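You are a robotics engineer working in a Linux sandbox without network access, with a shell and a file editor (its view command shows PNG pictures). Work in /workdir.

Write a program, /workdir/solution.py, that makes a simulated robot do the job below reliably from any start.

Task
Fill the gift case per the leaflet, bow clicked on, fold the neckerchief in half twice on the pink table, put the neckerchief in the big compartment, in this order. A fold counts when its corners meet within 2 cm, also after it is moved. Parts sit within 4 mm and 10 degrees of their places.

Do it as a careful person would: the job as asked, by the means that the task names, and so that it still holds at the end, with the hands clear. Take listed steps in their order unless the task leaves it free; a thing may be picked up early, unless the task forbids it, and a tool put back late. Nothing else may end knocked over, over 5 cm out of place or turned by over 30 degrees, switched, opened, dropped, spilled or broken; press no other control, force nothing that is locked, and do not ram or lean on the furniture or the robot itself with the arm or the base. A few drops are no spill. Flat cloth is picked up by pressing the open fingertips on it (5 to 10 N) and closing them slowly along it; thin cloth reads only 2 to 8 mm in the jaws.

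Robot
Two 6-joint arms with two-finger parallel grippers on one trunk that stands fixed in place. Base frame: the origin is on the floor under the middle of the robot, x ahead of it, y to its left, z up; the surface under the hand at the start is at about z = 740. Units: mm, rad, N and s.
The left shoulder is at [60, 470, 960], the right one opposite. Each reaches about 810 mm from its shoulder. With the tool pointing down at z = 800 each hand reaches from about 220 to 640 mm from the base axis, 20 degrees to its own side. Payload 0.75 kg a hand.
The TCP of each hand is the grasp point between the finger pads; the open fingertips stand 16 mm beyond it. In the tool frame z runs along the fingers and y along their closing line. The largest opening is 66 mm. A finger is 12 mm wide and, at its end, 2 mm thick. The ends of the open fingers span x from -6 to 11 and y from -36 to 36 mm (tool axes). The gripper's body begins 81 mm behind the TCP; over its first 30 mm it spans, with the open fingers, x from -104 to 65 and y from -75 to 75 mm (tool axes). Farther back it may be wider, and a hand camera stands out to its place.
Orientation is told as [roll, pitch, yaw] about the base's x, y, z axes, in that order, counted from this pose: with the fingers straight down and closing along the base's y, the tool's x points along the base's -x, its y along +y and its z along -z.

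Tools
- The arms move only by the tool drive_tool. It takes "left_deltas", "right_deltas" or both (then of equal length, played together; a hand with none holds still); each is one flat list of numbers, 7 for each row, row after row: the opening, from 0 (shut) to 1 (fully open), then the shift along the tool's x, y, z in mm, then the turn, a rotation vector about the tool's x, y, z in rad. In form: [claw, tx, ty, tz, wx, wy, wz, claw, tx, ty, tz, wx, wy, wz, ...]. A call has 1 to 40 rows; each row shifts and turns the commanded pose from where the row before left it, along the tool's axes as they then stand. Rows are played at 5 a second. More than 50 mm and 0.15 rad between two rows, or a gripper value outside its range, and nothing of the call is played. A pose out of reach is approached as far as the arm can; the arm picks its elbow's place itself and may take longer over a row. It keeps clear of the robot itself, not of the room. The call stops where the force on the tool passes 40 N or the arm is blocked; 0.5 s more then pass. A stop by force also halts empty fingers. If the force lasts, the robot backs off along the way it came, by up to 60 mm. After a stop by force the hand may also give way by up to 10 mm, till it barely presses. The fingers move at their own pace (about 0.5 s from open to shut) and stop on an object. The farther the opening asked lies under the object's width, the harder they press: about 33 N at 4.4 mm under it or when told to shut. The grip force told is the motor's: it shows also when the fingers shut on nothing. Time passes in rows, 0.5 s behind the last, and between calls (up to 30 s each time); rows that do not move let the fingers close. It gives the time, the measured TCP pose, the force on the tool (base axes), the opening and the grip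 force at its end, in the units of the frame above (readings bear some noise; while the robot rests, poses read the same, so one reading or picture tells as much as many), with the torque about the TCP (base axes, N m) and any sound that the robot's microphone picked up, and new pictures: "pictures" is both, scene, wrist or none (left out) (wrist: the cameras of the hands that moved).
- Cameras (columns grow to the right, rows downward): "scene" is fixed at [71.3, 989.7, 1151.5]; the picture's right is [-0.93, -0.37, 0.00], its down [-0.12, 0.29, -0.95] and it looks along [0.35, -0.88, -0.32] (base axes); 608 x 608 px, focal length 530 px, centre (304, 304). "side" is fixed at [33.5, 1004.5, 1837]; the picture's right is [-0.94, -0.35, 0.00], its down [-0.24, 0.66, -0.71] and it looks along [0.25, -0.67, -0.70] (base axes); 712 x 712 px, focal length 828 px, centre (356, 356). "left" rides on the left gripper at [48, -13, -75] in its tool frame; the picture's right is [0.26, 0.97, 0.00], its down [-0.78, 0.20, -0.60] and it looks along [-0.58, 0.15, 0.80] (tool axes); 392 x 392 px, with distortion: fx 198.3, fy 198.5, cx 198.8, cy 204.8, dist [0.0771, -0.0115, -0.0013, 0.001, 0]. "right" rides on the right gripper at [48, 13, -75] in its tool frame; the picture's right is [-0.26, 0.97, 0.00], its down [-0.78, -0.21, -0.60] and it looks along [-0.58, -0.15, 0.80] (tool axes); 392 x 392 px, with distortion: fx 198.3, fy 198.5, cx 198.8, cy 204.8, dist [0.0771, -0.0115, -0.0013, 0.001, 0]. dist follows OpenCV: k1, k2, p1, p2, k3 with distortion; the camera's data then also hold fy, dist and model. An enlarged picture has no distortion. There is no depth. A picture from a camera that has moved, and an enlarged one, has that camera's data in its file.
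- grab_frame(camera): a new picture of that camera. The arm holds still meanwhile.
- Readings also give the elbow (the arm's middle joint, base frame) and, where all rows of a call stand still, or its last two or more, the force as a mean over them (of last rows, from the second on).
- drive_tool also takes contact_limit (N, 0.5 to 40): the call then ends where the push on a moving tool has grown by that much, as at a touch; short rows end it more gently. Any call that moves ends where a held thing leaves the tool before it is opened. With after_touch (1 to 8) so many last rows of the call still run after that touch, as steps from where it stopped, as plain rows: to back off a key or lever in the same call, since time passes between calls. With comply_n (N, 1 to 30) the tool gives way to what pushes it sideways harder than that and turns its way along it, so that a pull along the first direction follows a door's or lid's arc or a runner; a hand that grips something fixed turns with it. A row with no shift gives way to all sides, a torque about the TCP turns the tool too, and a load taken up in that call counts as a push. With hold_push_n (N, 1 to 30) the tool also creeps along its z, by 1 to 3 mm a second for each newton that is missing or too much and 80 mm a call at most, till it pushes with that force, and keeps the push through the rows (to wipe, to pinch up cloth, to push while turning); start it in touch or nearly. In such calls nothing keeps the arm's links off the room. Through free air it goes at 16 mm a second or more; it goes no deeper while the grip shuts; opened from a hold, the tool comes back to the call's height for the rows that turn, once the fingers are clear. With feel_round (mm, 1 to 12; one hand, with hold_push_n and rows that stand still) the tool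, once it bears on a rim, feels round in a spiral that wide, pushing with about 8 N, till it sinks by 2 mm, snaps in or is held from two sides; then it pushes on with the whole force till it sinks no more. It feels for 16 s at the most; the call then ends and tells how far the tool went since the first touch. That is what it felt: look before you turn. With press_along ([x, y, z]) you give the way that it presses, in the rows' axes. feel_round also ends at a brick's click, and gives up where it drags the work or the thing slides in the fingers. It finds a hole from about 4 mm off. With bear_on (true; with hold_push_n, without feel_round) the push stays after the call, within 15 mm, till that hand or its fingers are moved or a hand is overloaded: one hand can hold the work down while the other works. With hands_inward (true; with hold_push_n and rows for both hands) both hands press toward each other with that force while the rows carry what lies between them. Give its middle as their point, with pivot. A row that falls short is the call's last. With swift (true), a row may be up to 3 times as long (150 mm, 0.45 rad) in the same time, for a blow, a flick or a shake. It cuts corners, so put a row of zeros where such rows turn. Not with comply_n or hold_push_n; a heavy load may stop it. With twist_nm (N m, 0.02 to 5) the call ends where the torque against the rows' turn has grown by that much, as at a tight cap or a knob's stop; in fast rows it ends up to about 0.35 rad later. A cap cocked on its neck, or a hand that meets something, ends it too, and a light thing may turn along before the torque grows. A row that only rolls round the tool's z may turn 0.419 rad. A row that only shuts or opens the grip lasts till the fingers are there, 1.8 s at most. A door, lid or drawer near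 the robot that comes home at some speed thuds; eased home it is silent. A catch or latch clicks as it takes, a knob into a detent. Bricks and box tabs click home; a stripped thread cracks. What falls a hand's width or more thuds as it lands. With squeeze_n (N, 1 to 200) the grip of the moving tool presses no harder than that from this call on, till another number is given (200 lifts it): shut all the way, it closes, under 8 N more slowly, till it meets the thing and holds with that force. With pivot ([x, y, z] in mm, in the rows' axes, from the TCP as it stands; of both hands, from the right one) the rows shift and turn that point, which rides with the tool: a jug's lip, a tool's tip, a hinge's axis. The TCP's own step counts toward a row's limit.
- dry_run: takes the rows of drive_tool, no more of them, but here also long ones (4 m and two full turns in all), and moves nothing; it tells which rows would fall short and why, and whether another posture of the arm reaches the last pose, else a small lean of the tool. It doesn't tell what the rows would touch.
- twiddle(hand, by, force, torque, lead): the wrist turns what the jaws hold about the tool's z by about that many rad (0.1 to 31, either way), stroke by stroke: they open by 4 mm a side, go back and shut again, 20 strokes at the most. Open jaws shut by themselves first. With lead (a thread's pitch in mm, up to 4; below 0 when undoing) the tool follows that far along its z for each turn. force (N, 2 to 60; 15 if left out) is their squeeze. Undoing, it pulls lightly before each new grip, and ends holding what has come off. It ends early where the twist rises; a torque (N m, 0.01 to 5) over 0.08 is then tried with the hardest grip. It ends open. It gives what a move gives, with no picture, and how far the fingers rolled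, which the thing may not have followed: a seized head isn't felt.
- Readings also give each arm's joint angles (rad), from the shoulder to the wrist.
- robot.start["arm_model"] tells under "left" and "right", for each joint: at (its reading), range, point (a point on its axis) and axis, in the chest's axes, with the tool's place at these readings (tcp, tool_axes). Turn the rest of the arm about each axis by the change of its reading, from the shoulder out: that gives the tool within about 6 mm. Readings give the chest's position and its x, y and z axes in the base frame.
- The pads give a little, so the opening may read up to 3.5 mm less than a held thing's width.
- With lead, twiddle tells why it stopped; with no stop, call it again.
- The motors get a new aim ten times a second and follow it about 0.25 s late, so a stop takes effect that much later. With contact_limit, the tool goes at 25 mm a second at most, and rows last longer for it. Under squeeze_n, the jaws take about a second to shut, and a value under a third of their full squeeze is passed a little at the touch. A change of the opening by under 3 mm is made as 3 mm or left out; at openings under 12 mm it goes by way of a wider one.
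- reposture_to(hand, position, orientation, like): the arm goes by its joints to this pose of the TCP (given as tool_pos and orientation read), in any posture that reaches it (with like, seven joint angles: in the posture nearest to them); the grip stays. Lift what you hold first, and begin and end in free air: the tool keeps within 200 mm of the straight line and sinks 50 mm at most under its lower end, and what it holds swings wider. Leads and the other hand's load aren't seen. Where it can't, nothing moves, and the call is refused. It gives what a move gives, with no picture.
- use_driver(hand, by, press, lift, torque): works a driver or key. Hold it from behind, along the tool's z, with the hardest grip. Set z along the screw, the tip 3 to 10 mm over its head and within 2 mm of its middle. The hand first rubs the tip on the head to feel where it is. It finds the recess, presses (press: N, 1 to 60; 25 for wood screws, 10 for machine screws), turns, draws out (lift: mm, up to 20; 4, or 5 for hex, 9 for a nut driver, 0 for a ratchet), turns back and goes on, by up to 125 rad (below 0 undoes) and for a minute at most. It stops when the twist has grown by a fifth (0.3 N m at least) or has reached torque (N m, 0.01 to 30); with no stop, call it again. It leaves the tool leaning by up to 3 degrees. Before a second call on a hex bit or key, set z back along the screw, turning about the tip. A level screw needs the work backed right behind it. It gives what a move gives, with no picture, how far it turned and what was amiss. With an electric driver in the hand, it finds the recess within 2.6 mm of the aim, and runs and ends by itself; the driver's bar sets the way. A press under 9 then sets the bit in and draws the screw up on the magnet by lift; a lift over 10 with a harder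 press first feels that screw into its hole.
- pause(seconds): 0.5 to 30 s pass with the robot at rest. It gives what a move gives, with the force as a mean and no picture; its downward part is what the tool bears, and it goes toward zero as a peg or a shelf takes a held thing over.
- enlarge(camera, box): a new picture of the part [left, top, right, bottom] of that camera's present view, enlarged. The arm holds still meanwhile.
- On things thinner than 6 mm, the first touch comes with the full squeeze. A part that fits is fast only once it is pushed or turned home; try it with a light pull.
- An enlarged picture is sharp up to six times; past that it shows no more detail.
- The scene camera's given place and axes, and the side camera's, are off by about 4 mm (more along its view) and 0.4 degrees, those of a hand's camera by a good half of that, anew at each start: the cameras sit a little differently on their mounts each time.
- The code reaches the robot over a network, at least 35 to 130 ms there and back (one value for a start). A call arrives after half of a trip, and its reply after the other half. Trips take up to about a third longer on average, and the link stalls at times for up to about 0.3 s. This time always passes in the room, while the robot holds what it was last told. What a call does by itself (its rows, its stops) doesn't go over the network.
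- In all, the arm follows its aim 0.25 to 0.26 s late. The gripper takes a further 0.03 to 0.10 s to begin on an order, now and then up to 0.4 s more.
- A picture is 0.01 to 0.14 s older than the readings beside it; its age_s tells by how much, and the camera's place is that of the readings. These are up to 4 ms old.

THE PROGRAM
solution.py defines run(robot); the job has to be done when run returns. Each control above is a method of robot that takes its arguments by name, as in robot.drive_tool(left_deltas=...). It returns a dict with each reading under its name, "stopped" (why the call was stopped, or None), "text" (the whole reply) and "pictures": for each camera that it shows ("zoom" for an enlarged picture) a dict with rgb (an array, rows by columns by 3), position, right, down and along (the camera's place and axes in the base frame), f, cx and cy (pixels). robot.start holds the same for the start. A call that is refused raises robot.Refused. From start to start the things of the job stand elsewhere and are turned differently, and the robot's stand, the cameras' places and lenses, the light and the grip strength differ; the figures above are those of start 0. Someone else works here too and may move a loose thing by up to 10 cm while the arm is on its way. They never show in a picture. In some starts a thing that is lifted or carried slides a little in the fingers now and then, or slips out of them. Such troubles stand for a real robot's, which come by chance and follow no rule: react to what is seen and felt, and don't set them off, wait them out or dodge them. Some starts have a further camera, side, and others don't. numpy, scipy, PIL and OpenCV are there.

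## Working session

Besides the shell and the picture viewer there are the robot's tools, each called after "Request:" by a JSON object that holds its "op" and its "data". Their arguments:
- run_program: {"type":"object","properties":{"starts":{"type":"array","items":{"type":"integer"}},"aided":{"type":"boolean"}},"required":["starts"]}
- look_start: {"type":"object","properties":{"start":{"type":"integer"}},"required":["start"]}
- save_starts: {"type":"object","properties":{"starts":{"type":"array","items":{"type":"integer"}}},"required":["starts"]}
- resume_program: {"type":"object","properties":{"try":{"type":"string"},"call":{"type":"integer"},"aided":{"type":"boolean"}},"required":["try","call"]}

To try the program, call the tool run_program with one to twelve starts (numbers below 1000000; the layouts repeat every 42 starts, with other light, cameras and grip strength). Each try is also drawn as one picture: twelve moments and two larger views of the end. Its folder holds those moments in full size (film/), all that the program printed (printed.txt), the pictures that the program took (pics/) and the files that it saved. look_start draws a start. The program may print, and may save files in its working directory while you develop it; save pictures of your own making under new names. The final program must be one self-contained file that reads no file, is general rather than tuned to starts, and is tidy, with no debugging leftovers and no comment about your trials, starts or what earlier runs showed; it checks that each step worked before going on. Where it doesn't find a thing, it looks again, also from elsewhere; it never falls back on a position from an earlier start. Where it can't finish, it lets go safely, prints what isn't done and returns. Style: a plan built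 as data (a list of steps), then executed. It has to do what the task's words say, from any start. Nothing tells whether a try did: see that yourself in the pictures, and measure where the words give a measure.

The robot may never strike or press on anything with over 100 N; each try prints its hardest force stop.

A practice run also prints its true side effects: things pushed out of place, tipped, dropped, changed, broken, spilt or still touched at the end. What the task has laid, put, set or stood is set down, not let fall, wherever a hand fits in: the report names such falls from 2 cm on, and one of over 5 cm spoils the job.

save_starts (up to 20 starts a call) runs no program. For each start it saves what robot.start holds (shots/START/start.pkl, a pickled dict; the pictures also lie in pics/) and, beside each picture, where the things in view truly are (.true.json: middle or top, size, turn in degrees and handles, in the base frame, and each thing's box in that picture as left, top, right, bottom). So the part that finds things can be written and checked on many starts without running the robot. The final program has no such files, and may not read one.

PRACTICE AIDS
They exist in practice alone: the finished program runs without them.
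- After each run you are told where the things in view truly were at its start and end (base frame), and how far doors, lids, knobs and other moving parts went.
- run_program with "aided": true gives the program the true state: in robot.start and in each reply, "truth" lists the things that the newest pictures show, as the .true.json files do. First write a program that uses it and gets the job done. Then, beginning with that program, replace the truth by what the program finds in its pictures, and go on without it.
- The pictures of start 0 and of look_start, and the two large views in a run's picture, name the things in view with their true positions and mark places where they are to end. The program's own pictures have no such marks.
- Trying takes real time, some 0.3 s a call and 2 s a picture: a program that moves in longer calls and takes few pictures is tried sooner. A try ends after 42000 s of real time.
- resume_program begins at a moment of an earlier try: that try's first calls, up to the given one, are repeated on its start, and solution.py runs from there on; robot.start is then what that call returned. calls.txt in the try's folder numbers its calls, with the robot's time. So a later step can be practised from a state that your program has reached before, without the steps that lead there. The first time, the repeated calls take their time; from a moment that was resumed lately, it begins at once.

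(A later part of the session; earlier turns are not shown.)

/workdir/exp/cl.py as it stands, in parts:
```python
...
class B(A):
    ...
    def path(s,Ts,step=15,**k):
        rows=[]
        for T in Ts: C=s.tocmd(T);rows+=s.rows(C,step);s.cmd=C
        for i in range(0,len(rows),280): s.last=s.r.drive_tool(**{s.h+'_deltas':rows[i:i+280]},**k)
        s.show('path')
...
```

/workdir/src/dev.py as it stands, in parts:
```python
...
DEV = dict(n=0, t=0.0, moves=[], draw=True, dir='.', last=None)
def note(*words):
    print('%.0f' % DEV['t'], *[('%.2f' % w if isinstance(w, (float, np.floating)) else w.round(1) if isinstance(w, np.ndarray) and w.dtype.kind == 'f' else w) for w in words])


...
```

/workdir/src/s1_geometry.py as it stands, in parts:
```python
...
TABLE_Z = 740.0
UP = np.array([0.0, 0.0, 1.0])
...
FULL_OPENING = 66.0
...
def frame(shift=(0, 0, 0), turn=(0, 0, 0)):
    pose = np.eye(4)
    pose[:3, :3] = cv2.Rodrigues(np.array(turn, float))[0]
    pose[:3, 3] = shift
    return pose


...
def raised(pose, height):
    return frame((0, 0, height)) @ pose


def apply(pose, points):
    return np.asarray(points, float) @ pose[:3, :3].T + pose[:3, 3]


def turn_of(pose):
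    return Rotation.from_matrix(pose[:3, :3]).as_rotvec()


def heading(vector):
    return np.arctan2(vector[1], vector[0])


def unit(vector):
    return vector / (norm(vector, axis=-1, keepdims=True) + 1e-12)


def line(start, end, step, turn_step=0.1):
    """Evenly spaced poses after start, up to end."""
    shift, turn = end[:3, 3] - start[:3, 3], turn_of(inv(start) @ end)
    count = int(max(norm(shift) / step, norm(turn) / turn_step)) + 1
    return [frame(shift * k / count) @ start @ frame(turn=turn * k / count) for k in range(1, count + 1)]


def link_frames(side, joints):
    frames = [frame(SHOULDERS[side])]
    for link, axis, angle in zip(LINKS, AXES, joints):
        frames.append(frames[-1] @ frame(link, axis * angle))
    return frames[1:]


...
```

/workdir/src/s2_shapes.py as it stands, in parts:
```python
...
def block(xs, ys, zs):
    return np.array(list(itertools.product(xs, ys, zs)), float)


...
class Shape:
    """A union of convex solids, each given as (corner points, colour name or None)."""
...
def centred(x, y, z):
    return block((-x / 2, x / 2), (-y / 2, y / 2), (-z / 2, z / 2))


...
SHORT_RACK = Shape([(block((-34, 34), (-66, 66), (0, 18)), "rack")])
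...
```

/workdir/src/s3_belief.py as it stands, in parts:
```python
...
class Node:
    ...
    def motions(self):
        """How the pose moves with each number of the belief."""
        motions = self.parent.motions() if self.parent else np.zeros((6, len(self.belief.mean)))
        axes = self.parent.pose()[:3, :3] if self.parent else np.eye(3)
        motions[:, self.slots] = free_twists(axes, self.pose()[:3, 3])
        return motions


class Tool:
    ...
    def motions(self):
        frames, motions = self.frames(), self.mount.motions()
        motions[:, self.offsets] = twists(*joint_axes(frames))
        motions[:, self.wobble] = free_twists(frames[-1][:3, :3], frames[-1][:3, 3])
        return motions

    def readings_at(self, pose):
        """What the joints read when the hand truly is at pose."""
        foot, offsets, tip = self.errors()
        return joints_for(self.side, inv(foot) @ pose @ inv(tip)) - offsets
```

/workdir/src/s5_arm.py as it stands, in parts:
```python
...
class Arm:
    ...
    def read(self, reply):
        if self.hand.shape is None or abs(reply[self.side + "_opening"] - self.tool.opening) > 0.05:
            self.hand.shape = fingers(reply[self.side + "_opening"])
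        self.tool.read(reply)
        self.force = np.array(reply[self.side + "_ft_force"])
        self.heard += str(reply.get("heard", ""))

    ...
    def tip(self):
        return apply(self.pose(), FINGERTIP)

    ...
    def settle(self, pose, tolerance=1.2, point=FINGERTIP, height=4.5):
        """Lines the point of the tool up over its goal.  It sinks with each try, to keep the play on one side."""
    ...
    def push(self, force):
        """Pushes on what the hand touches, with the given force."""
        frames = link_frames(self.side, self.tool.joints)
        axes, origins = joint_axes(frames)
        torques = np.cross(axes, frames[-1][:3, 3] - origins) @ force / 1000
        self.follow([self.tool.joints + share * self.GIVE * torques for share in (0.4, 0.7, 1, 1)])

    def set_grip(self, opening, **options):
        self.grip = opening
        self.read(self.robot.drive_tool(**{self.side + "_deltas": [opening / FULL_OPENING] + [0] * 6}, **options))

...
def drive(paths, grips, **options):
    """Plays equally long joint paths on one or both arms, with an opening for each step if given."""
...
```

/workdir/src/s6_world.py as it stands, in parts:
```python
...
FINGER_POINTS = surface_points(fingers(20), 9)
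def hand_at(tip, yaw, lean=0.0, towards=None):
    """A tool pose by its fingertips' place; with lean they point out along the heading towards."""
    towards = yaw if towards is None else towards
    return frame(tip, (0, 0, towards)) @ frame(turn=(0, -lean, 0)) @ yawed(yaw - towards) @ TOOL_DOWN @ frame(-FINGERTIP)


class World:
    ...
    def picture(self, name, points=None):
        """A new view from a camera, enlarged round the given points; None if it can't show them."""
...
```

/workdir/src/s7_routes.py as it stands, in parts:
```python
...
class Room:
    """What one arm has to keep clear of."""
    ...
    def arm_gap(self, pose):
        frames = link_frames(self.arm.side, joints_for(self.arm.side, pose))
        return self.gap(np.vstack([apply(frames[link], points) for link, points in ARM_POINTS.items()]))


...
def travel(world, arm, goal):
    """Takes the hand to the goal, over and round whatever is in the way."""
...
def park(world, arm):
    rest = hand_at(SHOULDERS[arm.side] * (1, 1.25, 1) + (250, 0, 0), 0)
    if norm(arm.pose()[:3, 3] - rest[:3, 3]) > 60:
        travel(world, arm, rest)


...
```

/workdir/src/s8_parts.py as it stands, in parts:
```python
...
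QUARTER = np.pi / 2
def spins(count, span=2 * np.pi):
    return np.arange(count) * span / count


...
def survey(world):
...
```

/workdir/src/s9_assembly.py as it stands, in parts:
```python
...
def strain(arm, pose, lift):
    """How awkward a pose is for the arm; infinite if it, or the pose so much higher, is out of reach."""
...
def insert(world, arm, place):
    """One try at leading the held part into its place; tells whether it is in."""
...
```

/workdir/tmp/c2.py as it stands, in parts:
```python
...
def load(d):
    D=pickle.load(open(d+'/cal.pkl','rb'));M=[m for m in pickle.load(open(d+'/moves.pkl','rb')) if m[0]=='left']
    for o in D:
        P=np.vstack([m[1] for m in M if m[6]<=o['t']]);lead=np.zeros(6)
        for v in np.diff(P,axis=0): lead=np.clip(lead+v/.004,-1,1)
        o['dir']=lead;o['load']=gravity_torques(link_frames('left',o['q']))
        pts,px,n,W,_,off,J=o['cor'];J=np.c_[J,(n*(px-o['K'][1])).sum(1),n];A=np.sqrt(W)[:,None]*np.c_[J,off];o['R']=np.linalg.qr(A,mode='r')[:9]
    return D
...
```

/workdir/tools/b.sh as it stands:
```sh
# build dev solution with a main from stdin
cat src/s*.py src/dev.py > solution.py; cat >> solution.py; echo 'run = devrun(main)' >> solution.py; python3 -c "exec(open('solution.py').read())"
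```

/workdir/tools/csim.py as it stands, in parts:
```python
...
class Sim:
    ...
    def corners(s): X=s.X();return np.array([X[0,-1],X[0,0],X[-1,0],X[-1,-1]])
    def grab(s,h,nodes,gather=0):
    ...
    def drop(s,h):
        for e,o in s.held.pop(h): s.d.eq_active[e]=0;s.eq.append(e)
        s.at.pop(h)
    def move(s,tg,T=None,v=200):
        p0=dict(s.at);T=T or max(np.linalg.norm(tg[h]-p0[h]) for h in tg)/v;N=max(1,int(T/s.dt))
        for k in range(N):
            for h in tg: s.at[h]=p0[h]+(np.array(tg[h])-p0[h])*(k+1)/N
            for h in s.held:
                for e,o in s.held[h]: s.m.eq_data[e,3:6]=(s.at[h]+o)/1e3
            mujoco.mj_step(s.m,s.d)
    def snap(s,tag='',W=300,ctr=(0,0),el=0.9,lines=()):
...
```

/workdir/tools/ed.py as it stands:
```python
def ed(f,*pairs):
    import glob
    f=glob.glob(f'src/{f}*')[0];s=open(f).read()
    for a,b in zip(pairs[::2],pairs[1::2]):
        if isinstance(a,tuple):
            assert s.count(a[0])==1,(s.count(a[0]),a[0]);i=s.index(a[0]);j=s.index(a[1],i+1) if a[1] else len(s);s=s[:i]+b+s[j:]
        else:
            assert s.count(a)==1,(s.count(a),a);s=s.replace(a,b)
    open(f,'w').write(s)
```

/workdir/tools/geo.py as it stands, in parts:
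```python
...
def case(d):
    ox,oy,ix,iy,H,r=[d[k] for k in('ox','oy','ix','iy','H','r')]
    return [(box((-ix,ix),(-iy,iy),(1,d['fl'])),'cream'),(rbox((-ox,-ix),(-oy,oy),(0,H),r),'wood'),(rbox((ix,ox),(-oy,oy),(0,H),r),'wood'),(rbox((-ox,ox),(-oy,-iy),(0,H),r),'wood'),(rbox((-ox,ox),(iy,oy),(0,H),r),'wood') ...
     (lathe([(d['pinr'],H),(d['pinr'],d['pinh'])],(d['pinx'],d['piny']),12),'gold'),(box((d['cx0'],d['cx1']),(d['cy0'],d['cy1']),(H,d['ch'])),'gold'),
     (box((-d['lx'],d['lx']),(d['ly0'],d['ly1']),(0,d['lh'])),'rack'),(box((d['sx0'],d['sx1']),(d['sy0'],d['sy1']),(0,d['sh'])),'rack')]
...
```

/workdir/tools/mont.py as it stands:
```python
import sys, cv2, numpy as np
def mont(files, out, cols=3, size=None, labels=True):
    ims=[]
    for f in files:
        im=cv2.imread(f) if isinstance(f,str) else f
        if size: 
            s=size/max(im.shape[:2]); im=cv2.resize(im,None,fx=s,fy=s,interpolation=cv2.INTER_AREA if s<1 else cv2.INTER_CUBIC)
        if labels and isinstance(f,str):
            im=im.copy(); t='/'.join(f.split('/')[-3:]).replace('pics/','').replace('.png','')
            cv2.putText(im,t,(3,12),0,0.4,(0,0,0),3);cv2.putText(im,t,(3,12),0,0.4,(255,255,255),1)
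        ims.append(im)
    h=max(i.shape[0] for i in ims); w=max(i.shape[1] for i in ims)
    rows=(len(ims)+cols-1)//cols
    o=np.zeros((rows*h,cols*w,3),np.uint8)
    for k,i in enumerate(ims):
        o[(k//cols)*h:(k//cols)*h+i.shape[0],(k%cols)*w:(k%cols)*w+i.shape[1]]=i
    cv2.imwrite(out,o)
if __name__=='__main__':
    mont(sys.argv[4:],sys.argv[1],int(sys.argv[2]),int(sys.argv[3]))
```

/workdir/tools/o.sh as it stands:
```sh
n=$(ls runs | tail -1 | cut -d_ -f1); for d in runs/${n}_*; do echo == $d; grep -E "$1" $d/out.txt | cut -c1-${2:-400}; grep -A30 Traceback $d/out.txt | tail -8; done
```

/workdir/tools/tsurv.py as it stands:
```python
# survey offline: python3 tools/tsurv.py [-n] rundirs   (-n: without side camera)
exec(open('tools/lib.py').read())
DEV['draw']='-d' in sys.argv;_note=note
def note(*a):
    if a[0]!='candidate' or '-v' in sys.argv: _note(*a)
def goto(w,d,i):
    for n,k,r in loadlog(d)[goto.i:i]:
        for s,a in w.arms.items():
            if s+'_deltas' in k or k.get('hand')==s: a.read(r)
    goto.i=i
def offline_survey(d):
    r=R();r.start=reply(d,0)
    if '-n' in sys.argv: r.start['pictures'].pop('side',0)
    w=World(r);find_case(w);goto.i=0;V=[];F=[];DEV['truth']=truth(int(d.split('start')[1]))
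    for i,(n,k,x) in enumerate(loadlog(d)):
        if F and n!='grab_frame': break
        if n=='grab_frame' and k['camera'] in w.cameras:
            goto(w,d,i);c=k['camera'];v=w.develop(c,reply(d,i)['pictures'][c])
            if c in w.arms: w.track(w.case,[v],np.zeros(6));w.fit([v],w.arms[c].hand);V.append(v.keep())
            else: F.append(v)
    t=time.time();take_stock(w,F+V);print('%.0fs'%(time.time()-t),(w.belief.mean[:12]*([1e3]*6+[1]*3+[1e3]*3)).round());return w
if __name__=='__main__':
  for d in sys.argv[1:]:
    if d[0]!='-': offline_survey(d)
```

View /workdir/tmp/m.png

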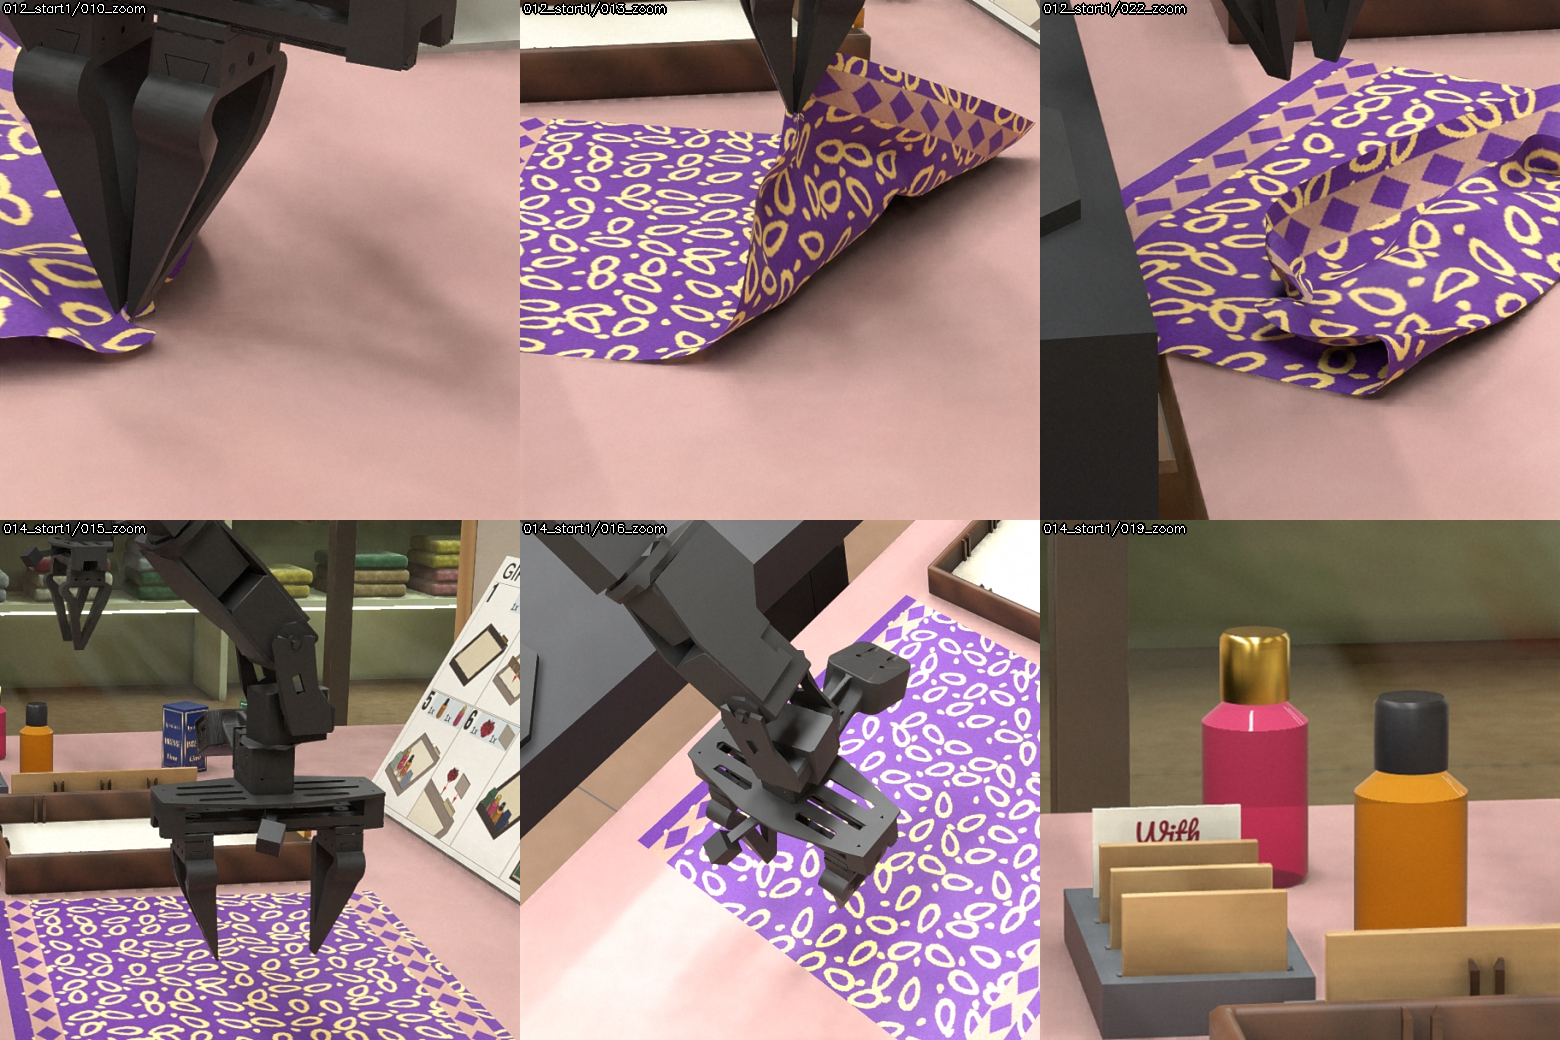

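```bash
cd /workdir; cat > tmp/c1.py <<'E'
import sys;sys.path.insert(0,'tools')
from csim import *
from mont import mont
A=np.array
def pinch(s,h,a,b,c):
    # a,c pushed together, b is the ridge
    X=s.X();m=np.mean([X[n] for n in b],0);s.grab(h+'a',a);s.grab(h+'c',c);s.grab(h,b);return m
def close(s,hs):
    p0=dict(s.at)
    for t in np.linspace(0,1.5,12)[1:]:
        tg={}
        for h in hs:
            tg[h]=p0[h]+[0,0,28*np.sin(t)]
            for k in 'ac': tg[h+k]=p0[h]+(p0[h+k]-p0[h])*np.cos(t)
        s.move(tg,0.1)
    for h in hs:
        for k in 'ac':
            s.held[h]+=[[e,o+s.at[h+k]-s.at[h]] for e,o in s.held.pop(h+k)];s.at.pop(h+k)
def rel(s,d,v=150): s.move({h:s.at[h]+d for h in s.at},v=v)
def gaps(s):
    c=s.corners();return np.linalg.norm(c[:,None]-c,axis=2)[np.triu_indices(4,1)].round()
def lay(s,d,tag):
    s.snap(tag);rel(s,A([0,0,165]),100);s.move({},0.7);s.snap('hang');rel(s,A([0,0,-15]));rel(s,A([*(A(d)*175),-150]),100);s.snap('laid')
    for h in list(s.at): s.drop(h)
    s.move({},0.6);s.snap(str(gaps(s)))
if __name__=='__main__':
  ims=[]
  for js in ([6],[1,11],[3,9]):
    s=Sim()
    for j in js: pinch(s,'h%d'%j,[(5,j)],[(6,j)],[(7,j)])
    close(s,['h%d'%j for j in js]);lay(s,(1,0),str(js));ims+=s.ims
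  mont(ims,'tmp/m.png',4)
E
python3 tmp/c1.py
```

```text
(no output)
```

View /workdir/tmp/m.png

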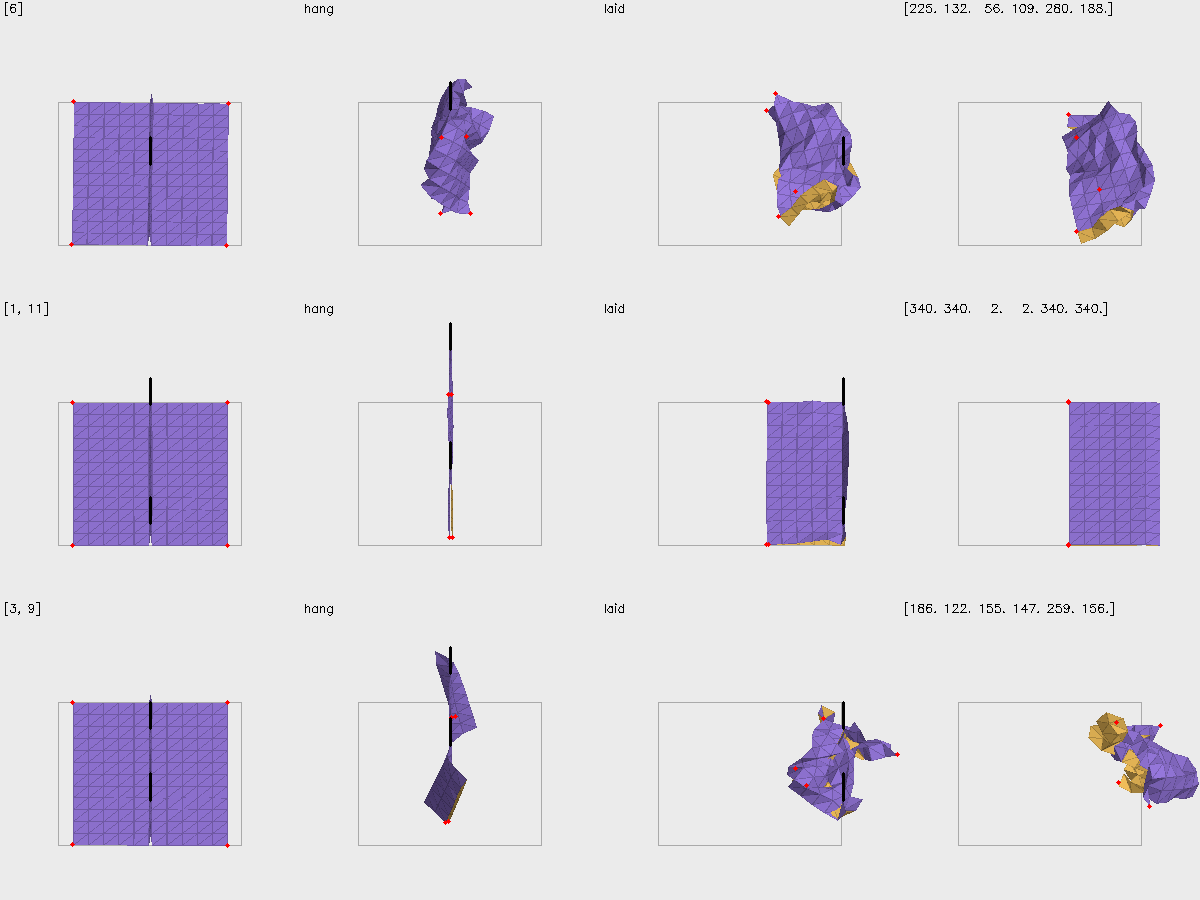

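```bash
cd /workdir; cat > src/sa_cloth.py <<'E'


# ---------------------------------------------------------------------------------------------
# Handling cloth
# ---------------------------------------------------------------------------------------------

def on_top(pose, height=0.0):
    """The tool pose with its lowest fingertip so high over the table."""
    return raised(pose, TABLE_Z + height - apply(pose, FINGER_POINTS)[:, 2].min())


def crease_hand(world, arm, point, crease, shifts=((0, 0, 0),)):
    """The easiest (cost, pose) that closes across a crease at the point and can be shifted as given."""
    room, best = Room(world, arm, parked=True), (np.inf, None)
    for lean, flip in itertools.product(np.radians(np.arange(-64, 65, 4)), (0, np.pi)):
        pose = on_top(hand_at(point, heading(crease) + flip, lean))
        poses = [frame(shift) @ pose for shift in shifts]
        cost = max(strain(arm, p, 15) for p in poses)
        if cost < best[0] and all(room.arm_gap(p) > 5 for p in poses):
            best = cost, pose
    return best


def glide(goals, step=12.0, grips=None):
    """Moves the hands together, in straight lines, to their goals."""
    count = max(len(line(arm.pose(), goal, step)) for arm, goal in goals.items())
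    drive({arm: [arm.tool.readings_at(p) for p in between(arm.pose(), goal, count)] for arm, goal in goals.items()}, {})


def touch_down(world, poses, opening, force=7.0):
    for arm, pose in poses.items():
        arm.grip = opening
        travel(world, arm, raised(pose, 30))
        arm.settle(raised(pose, 5), 1.5)
    for arm, pose in poses.items():
        arm.move(raised(pose, -0.5), step=3)
        arm.push(-force * UP)
        note("touch", arm.side, (arm.pose() - pose)[:3, 3], turn_of(inv(pose) @ arm.pose()) * 1e3, arm.force)  # DEV


def pinch(world, poses, opening=60.0, force=7.0):
    touch_down(world, poses, opening, force)
    rows = [value for share in [*np.linspace(1, 0, 13), 0, 0] for value in (share * opening / FULL_OPENING, *[0] * 6)]
    reply = world.robot.drive_tool(**{arm.side + "_deltas": rows for arm in poses}, squeeze_n=200)
    for arm in poses:
        arm.grip = 0
        arm.read(reply)
        note("pinched", arm.side, arm.tool.opening, (arm.pose() - poses[arm])[:3, 3], arm.force)  # DEV
E
python3 - <<'E'
import sys;sys.path.insert(0,'tools')
from ed import ed
ed('s1',('def line(','def link_frames'),'''def between(start, end, count):
    """Evenly spaced poses after start, up to end."""
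    shift, turn = end[:3, 3] - start[:3, 3], turn_of(inv(start) @ end)
    return [frame(shift * k / count) @ start @ frame(turn=turn * k / count) for k in range(1, count + 1)]


def line(start, end, step, turn_step=0.1):
    shift, turn = end[:3, 3] - start[:3, 3], turn_of(inv(start) @ end)
    return between(start, end, int(max(norm(shift) / step, norm(turn) / turn_step)) + 1)


''')
open('src/dev.py','a').write('''

def see(world, tag='', cams=None, r=None):
    """dev: true corners, and a zoomed picture round them"""
    c = DEV.get('corners')
    pts = None if c is None else np.r_[c + 60, c - 60, [a.tip() for a in world.arms.values() if norm(a.tip() - c.mean(0)) < 330] or c] if r is None else r
    for cam in cams or world.fixed_cameras[-1:]:
        v = world.picture(cam, pts)
        DEV['k'] = DEV.get('k', 0) + 1
        cv2.imwrite('c%02d_%s.jpg' % (DEV['k'], tag), np.clip(v.rgb[..., ::-1], 0, 255).astype(np.uint8))
    t = [t for t in DEV.get('truth') or [] if t['name'] == 'neckerchief']
    if t:
        t = t[0]
        c = DEV['corners'] = np.array(t['own_corners'], float)
        note('SEE', tag, (c - (0, 0, 740)).astype(int).tolist(), t.get('lies_open'), t['top_z'] - 740, [a.tool.opening for a in world.arms.values()], {k: v for k, v in t.items() if k not in ('name', 'centre', 'corners', 'top_z', 'own_corners', 'lies_open', 'box')})
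        return c
''')
E
sh tools/b.sh <<'E'
def lift_lay(world, P, d, tag):
    sh = lambda s: glide({a: frame(s) @ p for a, p in P.items()})
    sh(80 * UP); see(world, tag + 'half')
    sh(160 * UP); see(world, tag + 'hang')
    sh(135 * UP); sh(150 * d + 12 * UP); see(world, tag + 'laid')
    for a in P: a.set_grip(30)
    sh(165 * d + 60 * UP); sh(165 * d + 160 * UP)
    return see(world, tag + 'free')

def main(robot):
    world = World(robot); DEV['draw'] = False
    survey(world)
    L, R = world.arms['left'], world.arms['right']
    c = see(world); m = c.mean(0); ey = unit(c[0] - c[1]); ex = unit(c[2] - c[1])
    two = world.case.pose()[1, 3] > 200
    sf = [(0, 0, 0), 160 * UP, -150 * ex, -165 * ex + 160 * UP]
    if two:
        P = {a: crease_hand(world, a, m + s * 142 * ey, ey, sf)[1] for a, s in ((L, 1), (R, -1))}
    else:
        park(world, L)
        P = {R: crease_hand(world, R, m, ey, sf)[1]}
    pinch(world, P); see(world, 'pinch')
    c = lift_lay(world, P, -ex, '1')
    park(world, L)
    m = c.mean(0) - 85 * ex
    P = {R: crease_hand(world, R, m, ex, [(0, 0, 0), 160 * UP])[1]}
    pinch(world, P); see(world, 'pinch2')
    lift_lay(world, P, -ey, '2')
E
python3 -c "
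import pickle
for s in range(32): print(s,'side' in pickle.load(open(f'/workdir/shots/{s}/start.pkl','rb'))['pictures'],end='; ')"
```

```text
0 True; 1 True; 2 True; 3 True; 4 True; 5 True; 6 True; 7 True; 8 True; 9 True; 10 True; 11 True; 12 True; 13 True; 14 True; 15 True; 16 True; 17 True; 18 True; 19 True; 20 True; 21 True; 22 True; 23 True; 24 True; 25 True; 26 True; 27 True; 28 True; 29 True; 30 True; 31 True; 
```

Request:
{"op": "run_program", "data": {"starts": [1,13], "aided": true}}

```text
start 1: the program ran to its end; ended at 132 s after 67 calls; force stops 0; side effects: none; picture: runs/023_start1/film.png
truly, at the start (base frame, mm): long divider middle [415.0, 202.0, 765.0], turned 0.0 degrees; short divider middle [285.0, 333.0, 765.0], turned -90.0 degrees; short divider middle [285.0, 297.0, 765.0], turned -90.0 degrees; short divider middle [285.0, 261.0, 765.0], turned -90.0 degrees; greeting card middle [285.0, 369.0, 767.0], turned 0.0 degrees; soap box middle [642.0, 387.0, 779.0], turned -51.0 degrees; rose water bottle middle [327.0, 462.0, 785.0], turned -22.0 degrees; amber oil bottle middle [364.0, 338.0, 785.0], turned 147.0 degrees; incense box middle [543.0, 365.0, 779.0], turned -153.0 degrees; red bow middle [650.0, 154.0, 752.0], turned 178.0 degrees; neckerchief middle [415.0, -256.0, 740.0], its own corners [[257.0, -75.0, 740.0], [234.0, -414.0, 740.0], [573.0, -437.0, 740.0], [596.0, -98.0, 740.0]], 100% lying open; pink table top [580.0, -70.0, 740.0], turned -90.0 degrees; big compartment top [447.0, 45.0, 746.0], turned -90.0 degrees; gift case middle [415.0, 45.0, 765.0], turned -90.0 degrees
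truly, at the end (base frame, mm): long divider middle [415.0, 202.0, 765.0], turned 0.0 degrees; short divider middle [285.0, 333.0, 765.0], turned -90.0 degrees; short divider middle [285.0, 297.0, 765.0], turned -90.0 degrees; short divider middle [285.0, 261.0, 765.0], turned -90.0 degrees; greeting card middle [285.0, 369.0, 767.0], turned 0.0 degrees; soap box middle [642.0, 387.0, 779.0], turned -51.0 degrees; rose water bottle middle [327.0, 462.0, 785.0], turned -22.0 degrees; amber oil bottle middle [364.0, 338.0, 785.0], turned 147.0 degrees; incense box middle [543.0, 365.0, 779.0], turned -153.0 degrees; red bow middle [650.0, 154.0, 752.0], turned 178.0 degrees; neckerchief middle [410.0, -250.0, 741.0], its own corners [[244.0, -128.0, 740.0], [235.0, -348.0, 740.0], [562.0, -401.0, 740.0], [573.0, -107.0, 740.0]], 80% lying open; pink table top [580.0, -70.0, 740.0], turned -90.0 degrees; big compartment top [447.0, 45.0, 746.0], turned -90.0 degrees

start 13: the program ran to its end; ended at 155 s after 75 calls; force stops 0; side effects: none; picture: runs/023_start13/film.png
truly, at the start (base frame, mm): long divider middle [415.0, 402.0, 765.0], turned 0.0 degrees; short divider middle [285.0, 533.0, 765.0], turned -90.0 degrees; short divider middle [285.0, 497.0, 765.0], turned -90.0 degrees; short divider middle [285.0, 461.0, 765.0], turned -90.0 degrees; greeting card middle [285.0, 569.0, 767.0], turned 0.0 degrees; soap box middle [598.0, 546.0, 779.0], turned -62.0 degrees; rose water bottle middle [697.0, 503.0, 785.0], turned 34.0 degrees; amber oil bottle middle [260.0, 632.0, 785.0], turned 33.0 degrees; incense box middle [504.0, 476.0, 779.0], turned -95.0 degrees; red bow middle [374.0, 537.0, 752.0], turned -26.0 degrees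; neckerchief middle [421.0, -114.0, 740.0], its own corners [[224.0, 24.0, 740.0], [283.0, -311.0, 740.0], [618.0, -252.0, 740.0], [559.0, 83.0, 740.0]], 100% lying open; pink table top [580.0, 130.0, 740.0], turned -90.0 degrees; big compartment top [447.0, 245.0, 746.0], turned -90.0 degrees; gift case middle [415.0, 245.0, 765.0], turned -90.0 degrees
truly, at the end (base frame, mm): long divider middle [415.0, 402.0, 765.0], turned 0.0 degrees; short divider middle [285.0, 533.0, 765.0], turned -90.0 degrees; short divider middle [285.0, 497.0, 765.0], turned -90.0 degrees; short divider middle [285.0, 461.0, 765.0], turned -90.0 degrees; greeting card middle [285.0, 569.0, 767.0], turned 0.0 degrees; soap box middle [598.0, 546.0, 779.0], turned -62.0 degrees; rose water bottle middle [697.0, 503.0, 785.0], turned 34.0 degrees; amber oil bottle middle [260.0, 632.0, 785.0], turned 33.0 degrees; incense box middle [504.0, 476.0, 779.0], turned -95.0 degrees; red bow middle [374.0, 537.0, 752.0], turned -26.0 degrees; neckerchief middle [412.0, -103.0, 740.0], its own corners [[242.0, 16.0, 740.0], [286.0, -263.0, 740.0], [574.0, -250.0, 740.0], [520.0, 85.0, 740.0]], 80% lying open; big compartment top [447.0, 245.0, 746.0], turned -90.0 degrees; gift case middle [415.0, 245.0, 765.0], turned -90.0 degrees
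```

```bash
cd /workdir; sh tools/o.sh 'SEE|touch|pinched|TROUBLE|STOP|real' 160
```

```text
== runs/023_start1
52 SEE  [[257, -75, 0], [234, -414, 0], [573, -437, 0], [596, -98, 0]] 1.00 0.00 [66.0, 66.0] {}
82 touch right [0.5 0.1 2.8] [-4.8 -1.2  3.4] [-1.7 -0.4  9.5]
82 pinched right 0.00 [ 1.1 -0.3  3.3] [-1.6 -0.7 10. ]
82 SEE pinch [[261, -107, 0], [253, -401, 0], [567, -404, 0], [584, -118, 0]] 0.84 23.00 [66.0, 0.0] {}
89 SEE 1half [[260, -104, 0], [252, -404, 0], [568, -406, 0], [585, -117, 0]] 0.86 23.00 [66.0, 0.0] {}
91 SEE 1hang [[260, -104, 0], [252, -404, 0], [568, -406, 0], [585, -117, 0]] 0.86 23.00 [66.0, 0.0] {}
96 SEE 1laid [[260, -104, 0], [252, -404, 0], [568, -406, 0], [585, -117, 0]] 0.86 23.00 [66.0, 0.0] {}
102 SEE 1free [[260, -104, 0], [252, -404, 0], [568, -406, 0], [585, -117, 0]] 0.86 23.00 [66.0, 29.9] {}
111 touch right [1.9 0.8 3.8] [ -6.3 -11.1   7.2] [-1.1 -1.4 14.2]
111 pinched right 0.00 [ 3.4 -0.9  3.5] [-0.1 -2.7 12. ]
111 SEE pinch2 [[243, -132, 0], [235, -341, 0], [560, -402, 0], [572, -107, 0]] 0.79 22.00 [66.0, 0.0] {}
118 SEE 2half [[244, -128, 0], [235, -348, 0], [562, -401, 0], [573, -107, 0]] 0.80 21.00 [66.0, 0.0] {}
121 SEE 2hang [[244, -128, 0], [235, -348, 0], [562, -401, 0], [573, -107, 0]] 0.80 21.00 [66.0, 0.0] {}
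126 SEE 2laid [[244, -128, 0], [235, -348, 0], [562, -401, 0], [573, -107, 0]] 0.80 21.00 [66.0, 0.0] {}
132 SEE 2free [[244, -128, 0], [235, -348, 0], [562, -401, 0], [573, -107, 0]] 0.80 21.00 [66.0, 29.9] {}
real 144.14204382896423 cpu 25.232212643
== runs/023_start13
50 SEE  [[224, 24, 0], [283, -311, 0], [618, -252, 0], [559, 83, 0]] 1.00 0.00 [65.9, 65.9] {}
88 touch left [0.9 0.9 1. ] [ 0.9 -0.8 -0.8] [ 0.4 -1.4 10.4]
91 touch right [2.3 0.6 8.8] [ 8.7 -1.9  5.8] [ 1.3  0.6 14.7]
91 pinched left 0.00 [0.1 0.9 1.1] [ 1.6 -2.9  9.7]
91 pinched right 0.00 [0.2 2.5 8.5] [-0.3 -0.3 15.3]
91 SEE pinch [[258, 32, 0], [316, -303, 0], [589, -251, 0], [521, 82, 0]] 0.83 9.00 [0.0, 0.0] {}
100 SEE 1half [[255, 31, 0], [315, -304, 0], [590, -253, 0], [525, 80, 0]] 0.85 6.00 [0.0, 0.0] {}
102 SEE 1hang [[255, 31, 0], [315, -304, 0], [590, -253, 0], [525, 80, 0]] 0.85 6.00 [0.0, 0.0] {}
108 SEE 1laid [[255, 31, 0], [315, -304, 0], [590, -253, 0], [525, 80, 0]] 0.85 6.00 [0.0, 0.0] {}
114 SEE 1free [[255, 30, 0], [315, -304, 0], [590, -253, 0], [525, 81, 0]] 0.85 6.00 [30.0, 30.0] {}
130 touch right [0.5 1.4 7.1] [-5.2 -7.3  6.1] [-2.1 -1.9 16.8]
130 pinched right 0.00 [ 3.3 -1.4  6.8] [ 0.6 -2.8 14.8]
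130 SEE pinch2 [[241, 12, 0], [285, -256, 0], [572, -250, 3], [519, 85, 0]] 0.79 8.00 [30.0, 0.0] {}
141 SEE 2half [[242, 16, 0], [286, -263, 0], [574, -250, 0], [520, 85, 0]] 0.80 6.00 [30.0, 0.0] {}
144 SEE 2hang [[242, 16, 0], [286, -263, 0], [574, -250, 0], [520, 85, 0]] 0.80 6.00 [30.0, 0.0] {}
149 SEE 2laid [[242, 16, 0], [286, -263, 0], [574, -250, 0], [520, 85, 0]] 0.80 6.00 [30.0, 0.0] {}
155 SEE 2free [[242, 16, 0], [286, -263, 0], [574, -250, 0], [520, 85, 0]] 0.80 6.00 [30.0, 30.0] {}
real 190.65729141235352 cpu 24.336998601
```

```bash
cd /workdir; python3 tools/mont.py tmp/m.png 3 560 runs/023_start1/c0[23]* runs/023_start1/c07* runs/023_start13/c0[23]* runs/023_start13/c07*
```

```text
(no output)
```

View /workdir/tmp/m.png

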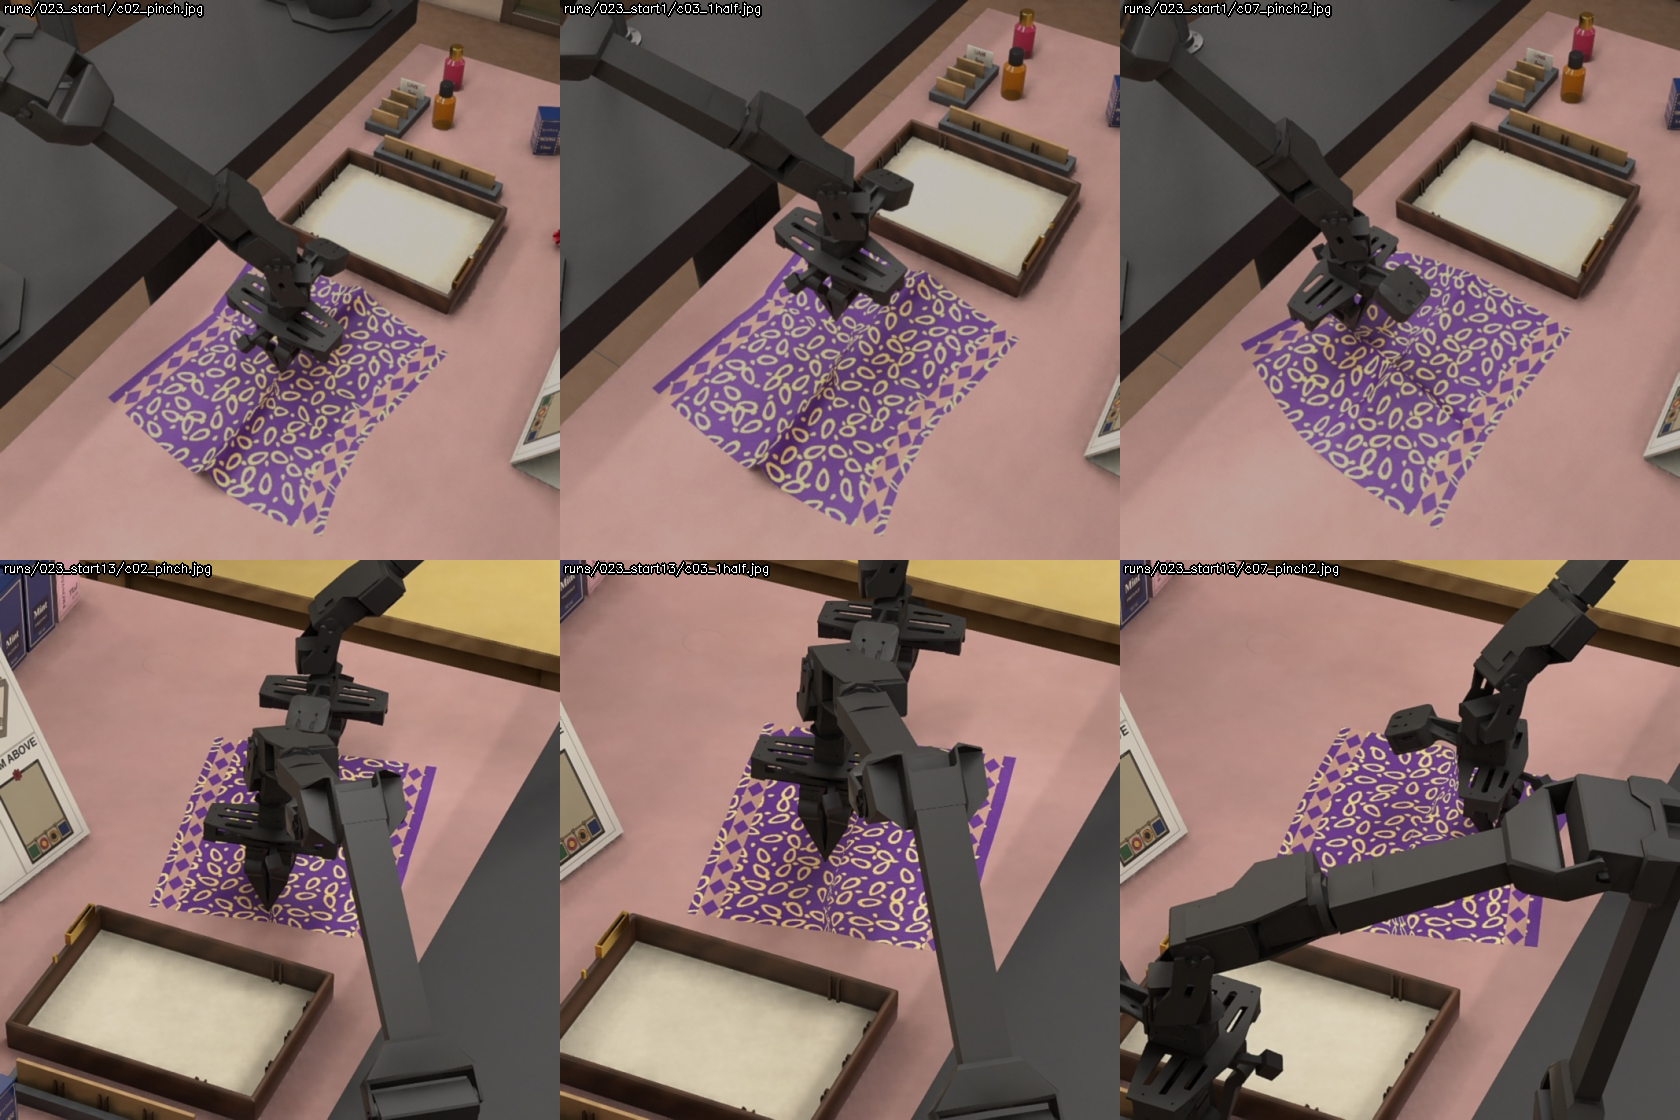

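```bash
cd /workdir; python3 - <<'E'
import sys;sys.path.insert(0,'tools')
from ed import ed
ed('s3','''    def fade(self''','''    def measure(self, slopes, surprise, noise):
        gain = self.cov @ slopes / (slopes @ self.cov @ slopes + noise ** 2)
        self.mean, self.cov = self.mean + gain * surprise, self.cov - np.outer(gain, slopes @ self.cov)

    def fade(self''','''    def readings_at(''','''    def feel_height(self, point, surprise):
        """Takes in that this point of the hand is so much higher than was believed."""
        self.belief.measure(np.r_[UP, np.cross(point, UP)] @ self.motions(), surprise, 0.7)

    def readings_at(''')
ed('s2','CARD = ','CLOTH = Shape([(block((-170, 170), (-170, 170), (0, 0.5)), "purple")])\nCARD = ')
ed('s8','''("short rack", SHORT_RACK, "rack", spins(18, np.pi), 6)):''','''("short rack", SHORT_RACK, "rack", spins(18, np.pi), 6),
                                              ("neckerchief", CLOTH, "purple", spins(15, QUARTER), 8)):''')
ed('sa','''        note("touch"''','''        arm.tool.feel_height(arm.tip(), (on_top(arm.pose(), 0.7) - arm.pose())[2, 3])
        note("touch"''')
E
python3 tools/tsurv.py -v runs/023_start1 runs/023_start13 runs/022_start21 runs/022_start7| grep -E 'neck' | cut -c1-200
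sh tools/b.sh <<'E'
def main(robot):
    world = World(robot); DEV['draw'] = False
    survey(world)
    L, R = world.arms['left'], world.arms['right']
    for tag, off, op, f in (('a', 0, 66, 4), ('b', 0, 50, 4), ('c', 14, 66, 4), ('d', -70, 66, 0)):
        c = see(world, 'all'); m = c.mean(0); ey = unit(c[0] - c[1]); ex = unit(c[2] - c[1])
        p = (c[1] + c[2]) / 2 + 12 * ey + off * ex
        P = {R: crease_hand(world, R, p, ey)[1]}
        if tag == 'a': touch_down(world, P, op, f)
        touch_down(world, P, op, f)
        box = p + centred(80, 30, 30)
        def grips(gs, **k):
            R.read(robot.drive_tool(right_deltas=[v for g in gs for v in (g / 66, *[0] * 6)], **k)); R.grip = gs[-1]
        for gs in np.split(np.linspace(op, 0, 13)[1:], 4):
            grips(gs); see(world, tag, ['scene'], box)
        grips(np.linspace(0, op, 10)); R.move(raised(P[R], 60))
E
```

```text
0 MISSING neckerchief
0 MISSING neckerchief
0 MISSING neckerchief
0 MISSING neckerchiefsrc/s4_vision.py:315: RuntimeWarning: divide by zero encountered in divide
  scores *= self.top / len(slices)
src/s4_vision.py:315: RuntimeWarning: invalid value encountered in divide
  scores *= self.top / len(slices)
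src/s4_vision.py:315: RuntimeWarning: invalid value encountered in multiply
  scores *= self.top / len(slices)
```

Request:
{"op": "run_program", "data": {"starts": [1], "aided": true}}

```text
start 1: the program ran to its end; ended at 150 s after 98 calls; force stops 0; side effects: none; picture: runs/024_start1/film.png
truly, at the start (base frame, mm): long divider middle [415.0, 202.0, 765.0], turned 0.0 degrees; short divider middle [285.0, 333.0, 765.0], turned -90.0 degrees; short divider middle [285.0, 297.0, 765.0], turned -90.0 degrees; short divider middle [285.0, 261.0, 765.0], turned -90.0 degrees; greeting card middle [285.0, 369.0, 767.0], turned 0.0 degrees; soap box middle [642.0, 387.0, 779.0], turned -51.0 degrees; rose water bottle middle [327.0, 462.0, 785.0], turned -22.0 degrees; amber oil bottle middle [364.0, 338.0, 785.0], turned 147.0 degrees; incense box middle [543.0, 365.0, 779.0], turned -153.0 degrees; red bow middle [650.0, 154.0, 752.0], turned 178.0 degrees; neckerchief middle [415.0, -256.0, 740.0], its own corners [[257.0, -75.0, 740.0], [234.0, -414.0, 740.0], [573.0, -437.0, 740.0], [596.0, -98.0, 740.0]], 100% lying open; pink table top [580.0, -70.0, 740.0], turned -90.0 degrees; big compartment top [447.0, 45.0, 746.0], turned -90.0 degrees; gift case middle [415.0, 45.0, 765.0], turned -90.0 degrees
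truly, at the end (base frame, mm): long divider middle [415.0, 202.0, 765.0], turned 0.0 degrees; short divider middle [285.0, 333.0, 765.0], turned -90.0 degrees; short divider middle [285.0, 297.0, 765.0], turned -90.0 degrees; short divider middle [285.0, 261.0, 765.0], turned -90.0 degrees; greeting card middle [285.0, 369.0, 767.0], turned 0.0 degrees; soap box middle [642.0, 387.0, 779.0], turned -51.0 degrees; rose water bottle middle [327.0, 462.0, 785.0], turned -22.0 degrees; amber oil bottle middle [364.0, 338.0, 785.0], turned 147.0 degrees; incense box middle [543.0, 365.0, 779.0], turned -153.0 degrees; red bow middle [650.0, 154.0, 752.0], turned 178.0 degrees; neckerchief middle [400.0, -294.0, 742.0], its own corners [[255.0, -113.0, 740.0], [277.0, -434.0, 740.0], [495.0, -489.0, 740.0], [589.0, -163.0, 740.0]], 87% lying open; pink table top [580.0, -70.0, 740.0], turned -90.0 degrees; big compartment top [447.0, 45.0, 746.0], turned -90.0 degrees; gift case middle [415.0, 45.0, 765.0], turned -90.0 degrees
solution.py:698: RuntimeWarning: divide by zero encountered in divide
  scores *= self.top / len(slices)
solution.py:698: RuntimeWarning: invalid value encountered in divide
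  scores *= self.top / len(slices)
solution.py:698: RuntimeWarning: invalid value encountered in multiply
  scores *= self.top / len(slices)
```

```bash
cd /workdir; sh tools/o.sh 'SEE|touch|pinched|TROUBLE|STOP|real' 130; python3 tools/mont.py tmp/m.png 4 400 runs/024_start1/c??_?.jpg
```

```text
== runs/024_start1
50 SEE all [[257, -75, 0], [234, -414, 0], [573, -437, 0], [596, -98, 0]] 1.00 0.00 [66.0, 66.0] {}
74 touch right [2.1 1.  1.4] [ 0.7 -2.  -2.6] [-2.3 -0.9 12.4]
81 touch right [-1.7 -0.9  1. ] [-2.3  5.  -1.6] [-2.6 -1.3 15.7]
81 SEE a [[257, -80, 0], [243, -420, 0], [562, -443, 0], [596, -104, 0]] 1.00 0.00 [66.0, 48.1] {}
81 SEE a [[255, -87, 0], [252, -425, 0], [553, -447, 0], [595, -109, 0]] 0.96 13.00 [66.0, 32.2] {}
81 SEE a [[256, -91, 0], [261, -429, 0], [543, -450, 0], [594, -114, 0]] 0.95 17.00 [66.0, 15.3] {}
81 SEE a [[256, -99, 0], [278, -437, 0], [534, -454, 0], [594, -119, 0]] 0.91 17.00 [66.0, 1.8] {}
92 SEE all [[260, -86, 0], [250, -425, 0], [531, -459, 0], [597, -125, 0]] 0.94 17.00 [66.0, 66.0] {}
100 touch right [2.4 0.2 1.2] [ 5.3 -0.1  0.8] [-0.5 -0.3  8.1]
100 SEE b [[260, -88, 0], [256, -427, 0], [531, -459, 0], [597, -125, 0]] 0.94 17.00 [66.0, 38.2] {}
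100 SEE b [[259, -91, 0], [263, -430, 0], [532, -459, 0], [597, -125, 0]] 0.94 18.00 [66.0, 24.7] {}
100 SEE b [[260, -93, 0], [269, -432, 0], [525, -460, 0], [597, -128, 0]] 0.93 19.00 [66.0, 12.0] {}
100 SEE b [[260, -96, 0], [276, -434, 0], [520, -462, 0], [597, -130, 0]] 0.90 19.00 [66.0, 1.6] {}
111 SEE all [[261, -85, 0], [251, -424, 0], [527, -460, 0], [597, -127, 0]] 0.93 17.00 [66.0, 50.4] {}
117 touch right [2.9 0.9 0.7] [-0.7 -2.4 -3.4] [-4.6 -0.2  9.3]
117 SEE c [[261, -86, 0], [255, -425, 0], [521, -461, 0], [597, -130, 0]] 0.93 17.00 [66.0, 49.4] {}
117 SEE c [[261, -86, 0], [254, -425, 0], [512, -463, 0], [597, -134, 0]] 0.91 19.00 [66.0, 31.2] {}
117 SEE c [[262, -86, 0], [253, -425, 0], [504, -466, 0], [597, -139, 0]] 0.90 20.00 [66.0, 15.1] {}
117 SEE c [[264, -91, 0], [258, -430, 0], [490, -472, 0], [598, -149, 0]] 0.89 23.00 [66.0, 1.8] {}
129 SEE all [[261, -101, 0], [272, -440, 0], [523, -467, 0], [598, -136, 0]] 0.90 24.00 [66.0, 66.0] {}
137 touch right [ 1.2 -0.3  1.2] [ 2.3  1.7 -1.1] [ 1.3 -0.7  9.9]
137 SEE d [[261, -103, 0], [281, -440, 0], [523, -467, 0], [598, -136, 0]] 0.90 23.00 [66.0, 47.3] {}
137 SEE d [[259, -107, 0], [289, -440, 0], [520, -471, 0], [595, -140, 0]] 0.88 23.00 [66.0, 33.8] {}
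137 SEE d [[256, -113, 0], [299, -440, 0], [517, -475, 0], [593, -143, 0]] 0.87 22.00 [66.0, 16.4] {}
137 SEE d [[251, -122, 0], [306, -433, 0], [510, -483, 0], [588, -152, 0]] 0.85 23.00 [66.0, 1.6] {}
real 224.88654732704163 cpu 20.214689075
```

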